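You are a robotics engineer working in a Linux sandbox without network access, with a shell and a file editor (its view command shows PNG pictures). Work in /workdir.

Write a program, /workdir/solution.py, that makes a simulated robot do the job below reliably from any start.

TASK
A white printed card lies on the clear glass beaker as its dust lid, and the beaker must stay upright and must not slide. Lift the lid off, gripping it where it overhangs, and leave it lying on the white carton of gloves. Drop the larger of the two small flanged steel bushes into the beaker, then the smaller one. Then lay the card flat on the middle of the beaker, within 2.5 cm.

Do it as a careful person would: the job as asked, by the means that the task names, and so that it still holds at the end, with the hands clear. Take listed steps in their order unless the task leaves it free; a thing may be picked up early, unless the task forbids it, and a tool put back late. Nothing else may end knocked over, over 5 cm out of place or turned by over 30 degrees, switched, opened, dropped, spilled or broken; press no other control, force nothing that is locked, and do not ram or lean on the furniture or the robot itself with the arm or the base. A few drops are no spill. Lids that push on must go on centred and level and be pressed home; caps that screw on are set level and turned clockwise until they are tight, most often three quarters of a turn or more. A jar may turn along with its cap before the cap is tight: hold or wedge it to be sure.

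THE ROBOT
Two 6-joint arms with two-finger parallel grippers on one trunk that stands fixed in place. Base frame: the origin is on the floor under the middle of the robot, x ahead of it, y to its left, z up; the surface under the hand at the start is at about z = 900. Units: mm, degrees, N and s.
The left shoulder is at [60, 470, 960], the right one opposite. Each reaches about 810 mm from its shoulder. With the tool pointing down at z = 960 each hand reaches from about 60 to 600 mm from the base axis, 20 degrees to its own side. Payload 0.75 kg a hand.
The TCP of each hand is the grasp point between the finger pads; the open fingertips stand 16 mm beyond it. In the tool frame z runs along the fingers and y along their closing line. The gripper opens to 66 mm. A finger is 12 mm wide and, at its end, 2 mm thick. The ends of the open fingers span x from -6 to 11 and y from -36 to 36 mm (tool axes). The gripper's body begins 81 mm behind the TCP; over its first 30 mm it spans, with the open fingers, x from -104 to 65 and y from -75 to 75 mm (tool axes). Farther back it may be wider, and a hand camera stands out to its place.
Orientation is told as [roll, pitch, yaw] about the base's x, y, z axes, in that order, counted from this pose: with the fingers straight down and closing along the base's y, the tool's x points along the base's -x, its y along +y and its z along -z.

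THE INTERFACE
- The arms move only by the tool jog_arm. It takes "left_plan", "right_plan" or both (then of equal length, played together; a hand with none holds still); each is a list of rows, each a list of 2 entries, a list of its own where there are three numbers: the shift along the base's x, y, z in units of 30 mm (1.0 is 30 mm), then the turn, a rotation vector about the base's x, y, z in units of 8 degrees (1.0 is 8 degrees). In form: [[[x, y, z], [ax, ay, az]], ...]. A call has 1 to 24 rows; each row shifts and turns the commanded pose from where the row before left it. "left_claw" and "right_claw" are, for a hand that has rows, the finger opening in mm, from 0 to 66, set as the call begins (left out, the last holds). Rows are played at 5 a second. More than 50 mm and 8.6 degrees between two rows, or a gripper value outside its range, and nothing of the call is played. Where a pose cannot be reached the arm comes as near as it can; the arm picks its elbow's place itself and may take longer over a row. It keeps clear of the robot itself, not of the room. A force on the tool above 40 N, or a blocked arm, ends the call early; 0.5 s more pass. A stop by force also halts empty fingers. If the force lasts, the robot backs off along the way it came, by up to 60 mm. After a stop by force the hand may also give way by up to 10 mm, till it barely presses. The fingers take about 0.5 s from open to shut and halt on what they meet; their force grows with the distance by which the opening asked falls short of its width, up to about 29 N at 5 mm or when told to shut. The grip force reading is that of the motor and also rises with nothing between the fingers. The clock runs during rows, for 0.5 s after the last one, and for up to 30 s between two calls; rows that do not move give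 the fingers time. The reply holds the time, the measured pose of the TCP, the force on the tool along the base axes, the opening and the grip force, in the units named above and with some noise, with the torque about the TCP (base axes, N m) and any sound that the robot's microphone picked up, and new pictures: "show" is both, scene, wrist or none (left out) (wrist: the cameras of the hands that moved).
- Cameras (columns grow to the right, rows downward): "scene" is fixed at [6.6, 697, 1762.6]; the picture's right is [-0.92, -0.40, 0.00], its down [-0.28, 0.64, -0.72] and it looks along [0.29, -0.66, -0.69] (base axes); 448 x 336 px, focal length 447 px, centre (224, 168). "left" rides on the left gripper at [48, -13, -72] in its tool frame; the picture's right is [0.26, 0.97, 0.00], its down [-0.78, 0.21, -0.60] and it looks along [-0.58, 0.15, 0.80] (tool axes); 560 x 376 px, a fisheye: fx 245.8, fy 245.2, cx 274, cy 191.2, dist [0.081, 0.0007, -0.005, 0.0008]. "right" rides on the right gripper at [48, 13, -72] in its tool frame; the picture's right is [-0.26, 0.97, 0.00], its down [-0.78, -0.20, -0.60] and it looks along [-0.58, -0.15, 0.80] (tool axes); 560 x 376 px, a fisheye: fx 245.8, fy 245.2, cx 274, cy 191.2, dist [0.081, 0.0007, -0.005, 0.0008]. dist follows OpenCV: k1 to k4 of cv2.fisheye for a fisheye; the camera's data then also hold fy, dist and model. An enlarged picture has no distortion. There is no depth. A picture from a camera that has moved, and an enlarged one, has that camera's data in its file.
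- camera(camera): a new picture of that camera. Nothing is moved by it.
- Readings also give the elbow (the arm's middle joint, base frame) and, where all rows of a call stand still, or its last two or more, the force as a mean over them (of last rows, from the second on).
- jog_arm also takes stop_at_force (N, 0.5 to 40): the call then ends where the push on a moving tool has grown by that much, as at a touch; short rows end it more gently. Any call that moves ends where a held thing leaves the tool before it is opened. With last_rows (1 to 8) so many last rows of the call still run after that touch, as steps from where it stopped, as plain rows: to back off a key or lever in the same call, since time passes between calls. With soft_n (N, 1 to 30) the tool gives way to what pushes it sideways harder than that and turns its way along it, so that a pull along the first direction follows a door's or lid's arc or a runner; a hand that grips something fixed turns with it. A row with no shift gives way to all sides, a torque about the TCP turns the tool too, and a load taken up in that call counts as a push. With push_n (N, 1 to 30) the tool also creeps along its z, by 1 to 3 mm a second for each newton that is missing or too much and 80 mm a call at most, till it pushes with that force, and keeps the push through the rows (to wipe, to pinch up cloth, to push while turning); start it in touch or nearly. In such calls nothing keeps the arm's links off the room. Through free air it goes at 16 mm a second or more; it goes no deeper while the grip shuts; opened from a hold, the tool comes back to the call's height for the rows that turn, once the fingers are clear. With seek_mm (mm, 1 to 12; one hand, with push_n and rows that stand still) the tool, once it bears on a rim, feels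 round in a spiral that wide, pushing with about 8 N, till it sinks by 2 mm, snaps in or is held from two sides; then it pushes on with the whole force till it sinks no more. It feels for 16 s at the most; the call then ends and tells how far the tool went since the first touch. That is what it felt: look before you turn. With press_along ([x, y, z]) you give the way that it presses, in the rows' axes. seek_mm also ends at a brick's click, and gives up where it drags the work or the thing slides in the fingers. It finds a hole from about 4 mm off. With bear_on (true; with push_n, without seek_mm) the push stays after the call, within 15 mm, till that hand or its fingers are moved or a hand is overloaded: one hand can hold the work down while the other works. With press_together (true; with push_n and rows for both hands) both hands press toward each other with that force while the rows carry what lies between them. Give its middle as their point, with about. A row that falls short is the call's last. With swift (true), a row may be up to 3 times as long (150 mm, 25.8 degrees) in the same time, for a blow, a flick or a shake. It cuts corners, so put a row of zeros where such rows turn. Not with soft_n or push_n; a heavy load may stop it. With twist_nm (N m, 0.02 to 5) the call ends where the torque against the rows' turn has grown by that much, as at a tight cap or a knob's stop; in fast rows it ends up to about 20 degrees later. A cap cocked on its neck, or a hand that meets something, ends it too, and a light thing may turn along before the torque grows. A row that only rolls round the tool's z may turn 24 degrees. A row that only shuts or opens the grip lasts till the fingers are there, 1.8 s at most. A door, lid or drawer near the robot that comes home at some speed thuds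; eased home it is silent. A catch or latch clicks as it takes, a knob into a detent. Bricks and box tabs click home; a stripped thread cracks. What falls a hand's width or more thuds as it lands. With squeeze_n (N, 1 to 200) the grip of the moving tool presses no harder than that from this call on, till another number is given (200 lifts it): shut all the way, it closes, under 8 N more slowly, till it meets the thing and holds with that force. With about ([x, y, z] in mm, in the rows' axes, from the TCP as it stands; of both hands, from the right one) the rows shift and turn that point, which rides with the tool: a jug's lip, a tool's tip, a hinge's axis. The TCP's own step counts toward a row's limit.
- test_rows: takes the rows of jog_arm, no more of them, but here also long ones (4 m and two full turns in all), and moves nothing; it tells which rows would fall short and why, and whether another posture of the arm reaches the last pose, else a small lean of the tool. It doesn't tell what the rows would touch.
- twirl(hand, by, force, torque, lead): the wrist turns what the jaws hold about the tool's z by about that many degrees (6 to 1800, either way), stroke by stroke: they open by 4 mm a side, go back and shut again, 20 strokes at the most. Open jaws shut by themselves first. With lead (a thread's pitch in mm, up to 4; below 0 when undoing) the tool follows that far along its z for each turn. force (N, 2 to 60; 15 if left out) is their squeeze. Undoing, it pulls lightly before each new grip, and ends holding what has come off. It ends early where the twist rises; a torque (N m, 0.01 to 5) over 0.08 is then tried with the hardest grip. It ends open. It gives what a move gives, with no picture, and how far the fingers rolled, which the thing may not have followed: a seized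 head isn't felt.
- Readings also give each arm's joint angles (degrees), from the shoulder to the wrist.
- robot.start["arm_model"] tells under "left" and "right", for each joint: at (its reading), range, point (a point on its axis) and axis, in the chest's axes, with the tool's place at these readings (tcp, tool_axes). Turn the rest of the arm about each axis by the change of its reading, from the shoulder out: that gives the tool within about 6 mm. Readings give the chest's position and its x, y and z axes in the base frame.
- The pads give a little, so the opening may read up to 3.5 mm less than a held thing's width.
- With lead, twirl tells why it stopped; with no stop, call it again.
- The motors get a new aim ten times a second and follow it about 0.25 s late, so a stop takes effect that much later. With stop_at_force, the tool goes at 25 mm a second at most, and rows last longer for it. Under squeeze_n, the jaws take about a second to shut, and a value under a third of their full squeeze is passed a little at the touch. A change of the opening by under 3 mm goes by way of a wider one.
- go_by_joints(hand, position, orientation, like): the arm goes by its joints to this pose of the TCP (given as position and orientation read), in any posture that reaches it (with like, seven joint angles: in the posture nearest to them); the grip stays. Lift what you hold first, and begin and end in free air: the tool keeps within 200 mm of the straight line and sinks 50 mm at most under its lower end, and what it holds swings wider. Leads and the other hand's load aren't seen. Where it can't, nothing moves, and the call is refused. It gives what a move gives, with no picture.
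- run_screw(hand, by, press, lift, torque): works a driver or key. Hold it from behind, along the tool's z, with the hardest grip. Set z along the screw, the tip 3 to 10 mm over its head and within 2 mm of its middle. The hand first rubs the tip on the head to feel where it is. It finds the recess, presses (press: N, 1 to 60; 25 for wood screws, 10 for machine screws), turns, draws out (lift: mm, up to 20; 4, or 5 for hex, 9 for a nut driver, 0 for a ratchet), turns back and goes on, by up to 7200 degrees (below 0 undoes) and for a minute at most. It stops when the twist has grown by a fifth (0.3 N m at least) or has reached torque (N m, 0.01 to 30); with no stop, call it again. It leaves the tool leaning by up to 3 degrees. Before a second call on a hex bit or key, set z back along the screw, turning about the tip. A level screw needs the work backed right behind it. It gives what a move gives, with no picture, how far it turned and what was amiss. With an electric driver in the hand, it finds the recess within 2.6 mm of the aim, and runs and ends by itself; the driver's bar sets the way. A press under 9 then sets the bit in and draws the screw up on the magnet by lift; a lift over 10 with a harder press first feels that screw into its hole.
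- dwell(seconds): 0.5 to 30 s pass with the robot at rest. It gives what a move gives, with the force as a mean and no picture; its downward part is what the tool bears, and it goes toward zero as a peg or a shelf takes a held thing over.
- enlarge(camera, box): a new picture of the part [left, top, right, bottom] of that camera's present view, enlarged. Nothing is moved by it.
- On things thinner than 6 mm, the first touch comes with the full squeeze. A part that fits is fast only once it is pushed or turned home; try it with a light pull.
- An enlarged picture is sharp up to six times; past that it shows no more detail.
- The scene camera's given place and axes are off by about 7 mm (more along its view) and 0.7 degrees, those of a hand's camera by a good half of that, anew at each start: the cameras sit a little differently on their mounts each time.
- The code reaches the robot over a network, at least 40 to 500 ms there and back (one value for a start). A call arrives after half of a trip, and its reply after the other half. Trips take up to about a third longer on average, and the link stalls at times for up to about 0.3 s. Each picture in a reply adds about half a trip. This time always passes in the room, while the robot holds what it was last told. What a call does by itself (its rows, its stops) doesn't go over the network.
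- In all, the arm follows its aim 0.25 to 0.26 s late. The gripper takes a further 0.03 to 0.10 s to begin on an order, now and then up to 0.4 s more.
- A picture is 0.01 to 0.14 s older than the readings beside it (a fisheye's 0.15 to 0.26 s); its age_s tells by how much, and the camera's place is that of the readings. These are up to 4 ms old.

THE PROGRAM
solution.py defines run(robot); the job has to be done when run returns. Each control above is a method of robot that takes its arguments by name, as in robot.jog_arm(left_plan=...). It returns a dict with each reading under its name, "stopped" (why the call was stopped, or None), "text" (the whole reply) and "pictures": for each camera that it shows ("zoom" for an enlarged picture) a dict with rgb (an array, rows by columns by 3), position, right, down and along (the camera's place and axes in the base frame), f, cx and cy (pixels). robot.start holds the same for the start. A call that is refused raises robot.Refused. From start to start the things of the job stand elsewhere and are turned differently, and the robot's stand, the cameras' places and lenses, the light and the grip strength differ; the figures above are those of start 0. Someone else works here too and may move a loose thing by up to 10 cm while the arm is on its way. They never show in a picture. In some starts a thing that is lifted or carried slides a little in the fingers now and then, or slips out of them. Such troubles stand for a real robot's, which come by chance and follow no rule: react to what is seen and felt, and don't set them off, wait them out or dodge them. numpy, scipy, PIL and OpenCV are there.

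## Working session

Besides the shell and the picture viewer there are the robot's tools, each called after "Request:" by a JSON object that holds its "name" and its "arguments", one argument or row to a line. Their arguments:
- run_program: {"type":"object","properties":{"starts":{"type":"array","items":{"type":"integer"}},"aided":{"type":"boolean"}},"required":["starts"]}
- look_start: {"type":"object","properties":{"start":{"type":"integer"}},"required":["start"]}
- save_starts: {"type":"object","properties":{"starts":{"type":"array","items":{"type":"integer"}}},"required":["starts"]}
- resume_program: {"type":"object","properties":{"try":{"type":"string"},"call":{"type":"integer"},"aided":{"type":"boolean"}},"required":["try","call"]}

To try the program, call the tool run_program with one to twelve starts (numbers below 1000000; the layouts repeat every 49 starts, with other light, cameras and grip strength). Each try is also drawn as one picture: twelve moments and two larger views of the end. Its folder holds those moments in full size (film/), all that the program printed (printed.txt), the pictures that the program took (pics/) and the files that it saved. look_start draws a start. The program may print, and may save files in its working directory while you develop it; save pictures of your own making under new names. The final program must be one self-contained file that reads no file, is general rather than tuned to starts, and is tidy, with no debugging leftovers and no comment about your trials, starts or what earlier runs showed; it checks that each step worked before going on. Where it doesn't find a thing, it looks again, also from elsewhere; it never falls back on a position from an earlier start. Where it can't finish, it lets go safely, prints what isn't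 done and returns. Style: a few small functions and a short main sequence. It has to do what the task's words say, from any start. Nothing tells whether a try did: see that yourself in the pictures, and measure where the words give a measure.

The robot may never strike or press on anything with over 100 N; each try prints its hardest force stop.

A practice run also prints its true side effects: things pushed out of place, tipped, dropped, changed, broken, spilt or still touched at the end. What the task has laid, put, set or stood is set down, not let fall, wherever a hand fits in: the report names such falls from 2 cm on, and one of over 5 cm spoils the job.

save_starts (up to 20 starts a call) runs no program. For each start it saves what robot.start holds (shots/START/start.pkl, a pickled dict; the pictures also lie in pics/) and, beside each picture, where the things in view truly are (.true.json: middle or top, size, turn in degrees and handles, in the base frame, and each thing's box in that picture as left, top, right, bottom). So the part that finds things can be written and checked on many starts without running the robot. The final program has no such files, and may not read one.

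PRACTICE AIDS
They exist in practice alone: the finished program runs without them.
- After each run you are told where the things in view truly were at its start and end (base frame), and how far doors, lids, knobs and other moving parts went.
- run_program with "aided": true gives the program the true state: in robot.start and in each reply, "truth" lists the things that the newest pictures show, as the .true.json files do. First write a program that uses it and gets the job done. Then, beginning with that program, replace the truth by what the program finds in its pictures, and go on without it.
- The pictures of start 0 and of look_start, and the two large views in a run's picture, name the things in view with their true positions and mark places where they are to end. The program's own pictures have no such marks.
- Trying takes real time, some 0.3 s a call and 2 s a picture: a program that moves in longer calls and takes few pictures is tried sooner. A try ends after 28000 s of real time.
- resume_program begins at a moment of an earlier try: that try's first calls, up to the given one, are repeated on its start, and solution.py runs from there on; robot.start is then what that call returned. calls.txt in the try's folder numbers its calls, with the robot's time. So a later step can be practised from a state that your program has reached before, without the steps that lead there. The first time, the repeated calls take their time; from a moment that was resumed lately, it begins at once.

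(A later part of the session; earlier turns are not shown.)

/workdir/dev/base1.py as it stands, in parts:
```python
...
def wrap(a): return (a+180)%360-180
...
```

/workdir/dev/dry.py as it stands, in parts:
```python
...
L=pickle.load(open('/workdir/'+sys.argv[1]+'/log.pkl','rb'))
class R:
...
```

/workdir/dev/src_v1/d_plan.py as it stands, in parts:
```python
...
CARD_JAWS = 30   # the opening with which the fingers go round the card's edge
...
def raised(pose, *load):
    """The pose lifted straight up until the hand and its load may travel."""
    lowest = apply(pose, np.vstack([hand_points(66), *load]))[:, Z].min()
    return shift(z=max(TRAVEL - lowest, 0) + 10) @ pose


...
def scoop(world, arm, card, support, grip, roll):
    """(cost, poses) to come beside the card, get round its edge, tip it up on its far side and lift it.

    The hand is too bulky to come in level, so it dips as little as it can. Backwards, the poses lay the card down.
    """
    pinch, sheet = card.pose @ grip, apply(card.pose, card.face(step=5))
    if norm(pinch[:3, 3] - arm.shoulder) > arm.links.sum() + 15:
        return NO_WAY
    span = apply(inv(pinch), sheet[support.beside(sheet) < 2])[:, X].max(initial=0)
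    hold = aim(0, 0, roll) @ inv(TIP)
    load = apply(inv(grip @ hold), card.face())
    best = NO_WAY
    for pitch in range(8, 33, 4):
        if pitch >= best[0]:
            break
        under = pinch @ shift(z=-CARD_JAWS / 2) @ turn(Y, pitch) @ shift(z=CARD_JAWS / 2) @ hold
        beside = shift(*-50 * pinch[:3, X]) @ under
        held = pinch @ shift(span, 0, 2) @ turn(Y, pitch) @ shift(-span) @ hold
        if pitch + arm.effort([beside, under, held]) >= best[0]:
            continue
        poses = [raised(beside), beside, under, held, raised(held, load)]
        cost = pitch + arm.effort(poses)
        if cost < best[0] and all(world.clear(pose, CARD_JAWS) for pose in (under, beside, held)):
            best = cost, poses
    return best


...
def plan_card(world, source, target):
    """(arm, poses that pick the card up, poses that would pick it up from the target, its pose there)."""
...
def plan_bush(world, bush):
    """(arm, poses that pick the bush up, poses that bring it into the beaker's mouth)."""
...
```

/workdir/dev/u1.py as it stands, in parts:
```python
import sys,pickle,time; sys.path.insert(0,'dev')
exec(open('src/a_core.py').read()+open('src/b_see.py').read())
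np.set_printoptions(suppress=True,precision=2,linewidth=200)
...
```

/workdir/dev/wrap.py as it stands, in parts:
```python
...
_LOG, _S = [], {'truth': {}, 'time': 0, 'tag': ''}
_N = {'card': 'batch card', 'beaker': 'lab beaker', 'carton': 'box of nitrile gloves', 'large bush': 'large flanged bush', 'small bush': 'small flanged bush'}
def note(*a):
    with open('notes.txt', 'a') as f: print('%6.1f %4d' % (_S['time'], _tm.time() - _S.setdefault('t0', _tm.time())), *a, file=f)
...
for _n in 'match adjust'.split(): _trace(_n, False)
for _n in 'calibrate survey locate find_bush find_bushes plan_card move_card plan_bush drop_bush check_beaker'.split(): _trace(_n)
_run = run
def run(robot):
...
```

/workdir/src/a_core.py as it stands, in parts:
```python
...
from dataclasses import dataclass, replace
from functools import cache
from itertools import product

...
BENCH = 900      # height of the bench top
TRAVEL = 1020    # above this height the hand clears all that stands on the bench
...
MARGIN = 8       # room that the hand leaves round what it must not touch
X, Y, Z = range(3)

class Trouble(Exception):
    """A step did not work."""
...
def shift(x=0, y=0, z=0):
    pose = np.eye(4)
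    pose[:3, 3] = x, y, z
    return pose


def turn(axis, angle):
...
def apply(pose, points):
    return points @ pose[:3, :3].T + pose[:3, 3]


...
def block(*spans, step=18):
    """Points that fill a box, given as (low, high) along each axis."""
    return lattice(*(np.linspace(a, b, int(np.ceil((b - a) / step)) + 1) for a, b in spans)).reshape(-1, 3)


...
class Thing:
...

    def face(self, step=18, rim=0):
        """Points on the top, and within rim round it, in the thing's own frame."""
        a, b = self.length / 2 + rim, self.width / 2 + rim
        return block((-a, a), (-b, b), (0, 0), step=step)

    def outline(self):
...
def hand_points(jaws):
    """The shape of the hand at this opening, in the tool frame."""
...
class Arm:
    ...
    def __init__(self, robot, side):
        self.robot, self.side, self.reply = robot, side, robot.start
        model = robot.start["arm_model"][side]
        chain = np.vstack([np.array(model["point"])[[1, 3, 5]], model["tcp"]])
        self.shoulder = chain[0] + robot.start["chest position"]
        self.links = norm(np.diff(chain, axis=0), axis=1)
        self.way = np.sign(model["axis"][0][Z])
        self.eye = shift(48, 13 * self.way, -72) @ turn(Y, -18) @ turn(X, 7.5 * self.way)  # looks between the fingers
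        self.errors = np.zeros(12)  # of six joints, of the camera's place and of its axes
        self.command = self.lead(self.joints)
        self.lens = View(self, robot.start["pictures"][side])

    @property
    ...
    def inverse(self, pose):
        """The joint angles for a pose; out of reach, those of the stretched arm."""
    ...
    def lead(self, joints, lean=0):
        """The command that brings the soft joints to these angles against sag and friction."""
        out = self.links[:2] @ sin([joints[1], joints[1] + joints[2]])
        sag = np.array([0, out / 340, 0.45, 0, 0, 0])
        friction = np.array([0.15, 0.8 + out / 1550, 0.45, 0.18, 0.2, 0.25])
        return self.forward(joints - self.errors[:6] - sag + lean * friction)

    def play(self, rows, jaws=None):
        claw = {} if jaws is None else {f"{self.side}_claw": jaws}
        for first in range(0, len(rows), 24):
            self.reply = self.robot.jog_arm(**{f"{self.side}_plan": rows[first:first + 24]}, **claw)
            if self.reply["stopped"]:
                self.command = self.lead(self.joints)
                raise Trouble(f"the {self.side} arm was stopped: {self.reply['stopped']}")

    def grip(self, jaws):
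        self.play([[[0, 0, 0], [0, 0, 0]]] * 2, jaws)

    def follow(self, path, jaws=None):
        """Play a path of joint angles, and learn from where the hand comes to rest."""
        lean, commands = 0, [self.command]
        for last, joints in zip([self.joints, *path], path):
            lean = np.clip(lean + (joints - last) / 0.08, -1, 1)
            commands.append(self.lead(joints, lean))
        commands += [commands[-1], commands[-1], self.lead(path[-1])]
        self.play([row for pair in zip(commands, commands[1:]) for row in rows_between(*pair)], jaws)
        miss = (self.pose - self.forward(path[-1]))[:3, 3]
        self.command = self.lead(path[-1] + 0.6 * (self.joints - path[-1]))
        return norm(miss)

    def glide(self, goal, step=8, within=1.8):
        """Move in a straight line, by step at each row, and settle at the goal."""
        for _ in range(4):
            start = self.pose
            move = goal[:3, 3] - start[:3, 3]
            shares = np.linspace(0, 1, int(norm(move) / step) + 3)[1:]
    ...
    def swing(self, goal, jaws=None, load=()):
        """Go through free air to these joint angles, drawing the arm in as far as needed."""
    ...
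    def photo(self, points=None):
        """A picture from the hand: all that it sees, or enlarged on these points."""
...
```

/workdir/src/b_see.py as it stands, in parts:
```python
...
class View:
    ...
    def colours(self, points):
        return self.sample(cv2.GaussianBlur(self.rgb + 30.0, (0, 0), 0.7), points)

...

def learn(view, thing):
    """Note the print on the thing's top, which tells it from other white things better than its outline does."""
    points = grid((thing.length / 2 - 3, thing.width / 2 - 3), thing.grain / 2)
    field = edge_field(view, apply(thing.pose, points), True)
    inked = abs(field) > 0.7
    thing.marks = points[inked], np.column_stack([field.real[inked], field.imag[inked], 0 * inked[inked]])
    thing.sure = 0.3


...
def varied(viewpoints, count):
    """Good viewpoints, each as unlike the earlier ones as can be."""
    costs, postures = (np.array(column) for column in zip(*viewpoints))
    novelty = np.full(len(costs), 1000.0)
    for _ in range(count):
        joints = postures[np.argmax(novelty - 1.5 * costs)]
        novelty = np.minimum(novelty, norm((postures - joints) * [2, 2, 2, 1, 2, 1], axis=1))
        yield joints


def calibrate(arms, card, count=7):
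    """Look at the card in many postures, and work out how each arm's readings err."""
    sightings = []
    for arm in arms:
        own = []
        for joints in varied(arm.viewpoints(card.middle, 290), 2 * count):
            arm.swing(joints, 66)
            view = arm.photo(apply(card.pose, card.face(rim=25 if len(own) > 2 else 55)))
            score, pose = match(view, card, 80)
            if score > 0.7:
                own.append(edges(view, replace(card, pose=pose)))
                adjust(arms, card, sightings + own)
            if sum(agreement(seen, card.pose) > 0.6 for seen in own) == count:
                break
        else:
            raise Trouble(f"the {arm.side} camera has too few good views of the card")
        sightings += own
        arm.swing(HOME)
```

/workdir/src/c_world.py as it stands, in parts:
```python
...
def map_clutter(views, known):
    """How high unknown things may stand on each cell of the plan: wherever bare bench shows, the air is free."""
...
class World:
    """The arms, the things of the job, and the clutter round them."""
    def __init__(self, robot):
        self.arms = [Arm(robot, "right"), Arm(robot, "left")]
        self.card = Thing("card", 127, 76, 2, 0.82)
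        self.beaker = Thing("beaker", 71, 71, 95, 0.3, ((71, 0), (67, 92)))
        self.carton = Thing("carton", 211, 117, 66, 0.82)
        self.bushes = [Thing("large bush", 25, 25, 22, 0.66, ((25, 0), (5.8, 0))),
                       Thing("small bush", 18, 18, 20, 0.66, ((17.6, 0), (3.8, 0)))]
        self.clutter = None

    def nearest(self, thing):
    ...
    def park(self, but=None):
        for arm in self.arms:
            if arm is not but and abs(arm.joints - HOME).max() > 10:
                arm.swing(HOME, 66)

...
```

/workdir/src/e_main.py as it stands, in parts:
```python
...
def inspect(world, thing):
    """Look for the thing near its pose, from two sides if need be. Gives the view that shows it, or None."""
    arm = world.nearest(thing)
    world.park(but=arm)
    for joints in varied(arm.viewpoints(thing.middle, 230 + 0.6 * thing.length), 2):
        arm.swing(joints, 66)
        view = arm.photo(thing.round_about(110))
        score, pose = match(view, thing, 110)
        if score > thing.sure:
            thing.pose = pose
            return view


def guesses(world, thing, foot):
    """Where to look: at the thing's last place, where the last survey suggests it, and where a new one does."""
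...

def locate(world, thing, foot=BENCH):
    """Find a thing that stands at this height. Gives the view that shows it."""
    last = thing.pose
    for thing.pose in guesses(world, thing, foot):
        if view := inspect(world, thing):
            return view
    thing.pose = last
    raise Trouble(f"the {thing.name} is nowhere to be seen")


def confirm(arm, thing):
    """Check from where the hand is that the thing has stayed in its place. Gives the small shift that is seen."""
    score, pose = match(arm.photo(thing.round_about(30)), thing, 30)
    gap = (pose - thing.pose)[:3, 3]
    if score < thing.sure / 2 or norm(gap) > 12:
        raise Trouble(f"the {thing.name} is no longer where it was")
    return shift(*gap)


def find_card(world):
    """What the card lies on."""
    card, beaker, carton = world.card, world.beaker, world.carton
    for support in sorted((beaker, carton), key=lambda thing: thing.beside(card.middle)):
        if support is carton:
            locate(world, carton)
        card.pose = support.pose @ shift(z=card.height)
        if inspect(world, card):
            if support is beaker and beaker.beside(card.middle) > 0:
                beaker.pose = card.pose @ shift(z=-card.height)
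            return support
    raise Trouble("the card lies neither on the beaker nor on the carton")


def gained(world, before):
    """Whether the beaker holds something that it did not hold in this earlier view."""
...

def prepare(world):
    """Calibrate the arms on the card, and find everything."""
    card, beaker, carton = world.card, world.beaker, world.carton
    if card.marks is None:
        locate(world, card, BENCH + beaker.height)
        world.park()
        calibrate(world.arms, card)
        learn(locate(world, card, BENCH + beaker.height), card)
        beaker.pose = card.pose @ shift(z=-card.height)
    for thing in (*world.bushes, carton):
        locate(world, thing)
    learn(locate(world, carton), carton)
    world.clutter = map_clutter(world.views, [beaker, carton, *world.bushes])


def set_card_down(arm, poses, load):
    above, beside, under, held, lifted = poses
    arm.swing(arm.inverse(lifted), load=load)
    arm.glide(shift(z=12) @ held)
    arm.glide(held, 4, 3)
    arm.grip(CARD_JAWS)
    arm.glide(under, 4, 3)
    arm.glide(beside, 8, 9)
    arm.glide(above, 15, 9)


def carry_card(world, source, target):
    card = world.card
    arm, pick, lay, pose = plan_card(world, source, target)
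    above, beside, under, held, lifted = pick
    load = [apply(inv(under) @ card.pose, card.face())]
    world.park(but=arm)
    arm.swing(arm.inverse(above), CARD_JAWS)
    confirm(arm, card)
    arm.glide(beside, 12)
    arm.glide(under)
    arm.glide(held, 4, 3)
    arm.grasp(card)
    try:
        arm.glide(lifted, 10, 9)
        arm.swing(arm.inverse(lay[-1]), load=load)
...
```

```bash
cd /workdir && python - <<'E'
def sub(f,*pairs):
    s=open(f).read()
    for a,b in zip(pairs[::2],pairs[1::2]):
        assert a in s,(f,a); s=s.replace(a,b)
    open(f,'w').write(s)
sub('src/a_core.py',
'from functools import cache','from functools import cache, partial',
'from itertools import product','from itertools import cycle, product',
'''    def face(self, step=18, rim=0):
        """Points on the top, and within rim round it, in the thing's own frame."""
        a, b = self.length / 2 + rim, self.width / 2 + rim
        return block((-a, a), (-b, b), (0, 0), step=step)
''','''    def points(self, rim=0, step=18):
        """Points that fill the thing's box, widened by rim."""
        a, b = self.length / 2 + rim, self.width / 2 + rim
        return apply(self.pose, block((-a, a), (-b, b), (-self.height, 0), step=step))
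''',
'''        self.command = self.lead(self.joints)
        self.lens''','''        self.command = self.lead(self.joints)
        self.put_back = None        # while it holds something: how to return that to its place
        self.lens''',
'''    def grip(self, jaws):
        self.play([[[0, 0, 0], [0, 0, 0]]] * 2, jaws)
''','''    def grip(self, jaws):
        self.put_back = None
        self.play([[[0, 0, 0], [0, 0, 0]]] * 2, jaws)

    def grasp(self, thing, thickness, put_back):
        self.grip(0)
        if not EMPTY < self.opening < thickness + 2:
            raise Trouble(f"the {self.side} hand has missed the {thing.name}")
        self.put_back = put_back

    def let_go(self):
        """Put back what is held, and draw the hand out from among the things."""
        if self.put_back and self.opening > EMPTY:
            self.put_back()
        elif apply(self.pose, hand_points(0))[:, Z].min() < TRAVEL:
            self.grip(min(self.opening + 20, 66))
            self.glide(self.pose @ shift(z=-40), 8, 20)
            self.glide(raised(self.pose), 15, 20)
        self.put_back = None
''',
'X, Y, Z = range(3)','EMPTY = 0.5      # shut fingers that read less than this hold nothing\nX, Y, Z = range(3)')
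sub('src/b_see.py',
'def learn(view, thing):','def learn(view, thing, sure):','thing.sure = 0.3','thing.sure = sure',
'apply(card.pose, card.face(rim=25 if len(own) > 2 else 55))','card.points(rim=25 if len(own) > 2 else 55)',
'''    costs, postures = (np.array(column) for column in zip(*viewpoints))
    novelty = np.full(len(costs), 1000.0)
    for _ in range(count):''','''    costs, postures = (np.array([pair[k] for pair in viewpoints]) for k in (0, 1))
    novelty = np.full(len(costs), 1000.0)
    for _ in range(min(count, len(costs))):''')
sub('src/c_world.py','''        self.clutter = None
''','''        self.views, self.clutter = [], None
        self.asides = cycle((0, 12, -12))  # how far each survey is turned aside
''')
sub('src/d_plan.py','apply(card.pose, card.face(step=5))','card.points(step=5)','load = apply(inv(grip @ hold), card.face())','load = apply(inv(pinch @ hold), card.points())')
s=open('src/e_main.py').read()
s=s.replace('round_about(110)','points(rim=110)').replace('round_about(30)','points(rim=30)'); open('src/e_main.py','w').write(s)
a=s.index('def locate('); b=s.index('def find_card(')
s=s[:a]+'''def locate(world, thing, foot=BENCH):
    """Find a thing that stands at this height. Gives the view that shows it."""
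    others = [other for other in (world.carton, *world.bushes) if other is not thing and other.pose is not None]
    for pose in guesses(world, thing, foot):
        guess = replace(thing, pose=pose)
        if all(other.beside(guess.middle) > 0 for other in others) and (view := inspect(world, guess)):
            thing.pose = guess.pose
            return view
    raise Trouble(f"the {thing.name} is nowhere to be seen")


def confirm(arm, thing):
    """Check from where the hand is that the thing has stayed in its place. Gives the small shift that is seen."""
    view = arm.photo(thing.points(rim=30))
    score, pose = match(view, thing, 10)
    if score < 0.85 * thing.sure * np.isfinite(view.colours(thing.points()[None])).mean():
        raise Trouble(f"the {thing.name} is no longer where it was")
    return shift(*(pose - thing.pose)[:3, 3])


'''+s[b:]
a=s.index('def prepare(')
s=s[:a]+'''def prepare(world):
    """Calibrate the arms on the card, and find everything."""
    card, beaker, carton = world.card, world.beaker, world.carton
    if not card.marks:
        for arm in world.arms:
            arm.errors = np.zeros(12)
        locate(world, card, BENCH + beaker.height)
        world.park()
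        calibrate(world.arms, card)
        learn(locate(world, card, BENCH + beaker.height), card, sure=0.56)
        beaker.pose = card.pose @ shift(z=-card.height)
    for thing in (*world.bushes, carton):
        locate(world, thing)
    learn(locate(world, carton), carton, sure=0.25)
    world.clutter = map_clutter(world.views, [beaker, carton, *world.bushes])


def set_card_down(arm, poses, load):
    above, beside, under, held, lifted = poses
    arm.swing(arm.inverse(lifted), load=load)
    arm.glide(shift(z=12) @ held)
    arm.glide(held, 4, 3)
    arm.grip(CARD_JAWS)
    arm.glide(under, 4, 3)
    arm.glide(beside, 8, 9)
    arm.glide(above, 15, 9)


def carry_card(world, source, target):
    card = world.card
    arm, pick, lay, pose = plan_card(world, source, target)
    load = [apply(inv(pick[2]), card.points())]
    world.park(but=arm)
    arm.swing(arm.inverse(pick[0]), CARD_JAWS)
    _, beside, under, held, lifted = pick = confirm(arm, card) @ pick
    arm.glide(beside, 12)
    arm.glide(under)
    arm.glide(held, 4, 3)
    arm.grasp(card, card.height, partial(set_card_down, arm, pick, load))
    arm.glide(lifted, 10, 9)
    arm.swing(arm.inverse(lay[-1]), load=load)
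    set_card_down(arm, confirm(arm, target) @ lay, load)
    card.pose = pose


def lay_card(world, target, inside):
    """See to it that the card lies on the target, with its middle at least this far inside the edge."""
    source = find_card(world)
    if source is not target:
        locate(world, target)
    if target.beside(world.card.middle) > -inside:
        carry_card(world, source, target)
        if find_card(world) is not target or target.beside(world.card.middle) > -inside:
            raise Trouble(f"the card does not lie squarely on the {target.name}")


def let_bush_go(arm, poses, jaws):
    above, down = poses
    arm.swing(arm.inverse(above))
    arm.glide(down)
    arm.grip(jaws)
    arm.glide(above, 10, 9)


def carry_bush(world, bush):
    """Gives a view of the beaker from just before the bush fell."""
    arm, pick, drop = plan_bush(world, bush)
    world.park(but=arm)
    arm.swing(arm.inverse(pick[0]), bush.width + 18)
    arm.glide(shift(z=40) @ pick[1], 20)
    pick = confirm(arm, bush) @ pick
    arm.glide(pick[1])
    arm.grasp(bush, bush.width, partial(let_bush_go, arm, pick, bush.width + 18))
    arm.glide(pick[0], 20, 9)
    arm.swing(arm.inverse(drop[0]))
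    before = arm.photo(world.beaker.points(rim=30))
    let_bush_go(arm, confirm(arm, world.beaker) @ drop, bush.width + 6)
    return before


def drop_bush(world, bush):
    """See to it that the bush is in the beaker."""
    before = locate(world, world.beaker)
    locate(world, bush)
    if world.beaker.beside(bush.middle) > 0:
        if not (gained(world, carry_bush(world, bush)) or gained(world, before)):
            raise Trouble(f"the {bush.name} does not show in the beaker")
    bush.pose = None


def persist(robot, world, step, *details):
    """Try a step until it has worked, a few times at most."""
    for _ in range(4):
        try:
            for arm in world.arms:
                arm.let_go()
            step(world, *details)
            return True
        except (Trouble, robot.Refused) as trouble:
            print(f"Trouble: {trouble}")
    return False


def run(robot):
    world = World(robot)
    large, small = world.bushes
    steps = [("find the things", prepare),
             ("lay the card on the carton", lay_card, world.carton, 10),
             ("drop the large bush into the beaker", drop_bush, large),
             ("drop the small bush into the beaker", drop_bush, small),
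             ("lay the card on the middle of the beaker", lay_card, world.beaker, 21)]
    while steps and persist(robot, world, *steps[0][1:]):
        steps.pop(0)
    persist(robot, world, World.park)
    print("Not done: " + "; ".join(step[0] for step in steps) if steps else "Done.")
'''
open('src/e_main.py','w').write(s)
sub('dev/wrap.py',"'calibrate survey locate find_bush find_bushes plan_card move_card plan_bush drop_bush check_beaker'","'calibrate survey locate inspect confirm gained find_card plan_card lay_card plan_bush drop_bush'",
"_run = run","_print = print\ndef print(*a, **k):\n    _print(*a, **k)\n    if not k: note('PRINT', *a)\n_run = run")
open('dev/sub.py','w').write('''def sub(f,*pairs):
    s=open(f).read()
    for a,b in zip(pairs[::2],pairs[1::2]):
        assert a in s,(f,a); s=s.replace(a,b)
    open(f,'w').write(s)
''')
E
cat src/?_*.py dev/wrap.py > solution.py; python -m pyflakes solution.py 2>&1 | head
cat > dev/dry2.py <<'E'
# kinematic dry run with a faked matcher: finds crashes only
src=open('/workdir/dev/dry.py').read().split('S.calibrate=')[0]; exec(src)
T={k:L['views'][12]['truth'][n] for k,n in S._N.items()}
P={k:S.shift(*t['centre'][:2],t['foot_top_z'][1])@S.turn(2,t['yaw']) for k,t in T.items()}
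om=S.match
def match(v,t,reach): om(v,t,min(reach,10)); return (.9 if np.linalg.norm((P[t.name]-t.pose)[:3,3])<reach*1.4 else 0),P[t.name]
S.match=match; oc=S.carry_card
def cc(w,a,b): oc(w,a,b); P['card']=w.card.pose
S.carry_card=cc; og=S.gained; S.gained=lambda w,b:og(w,b) or True
oj=R.jog_arm
def j(s,**k):
    r=oj(s,**k)
    for side in('left','right'): r[side+'_opening']=max(r[side+'_opening'],1.2)
    return r
R.jog_arm=j; S.calibrate=lambda *a:None
S.run(R()); print(S._S['time'],S._S['n'])
E
time python dev/dry2.py runs/012_start9
```

```text
python3.13: No module named pyflakes
Done.
414.499999999999 169
real	0m30.228s
user	0m42.032s
sys	0m1.651s
```

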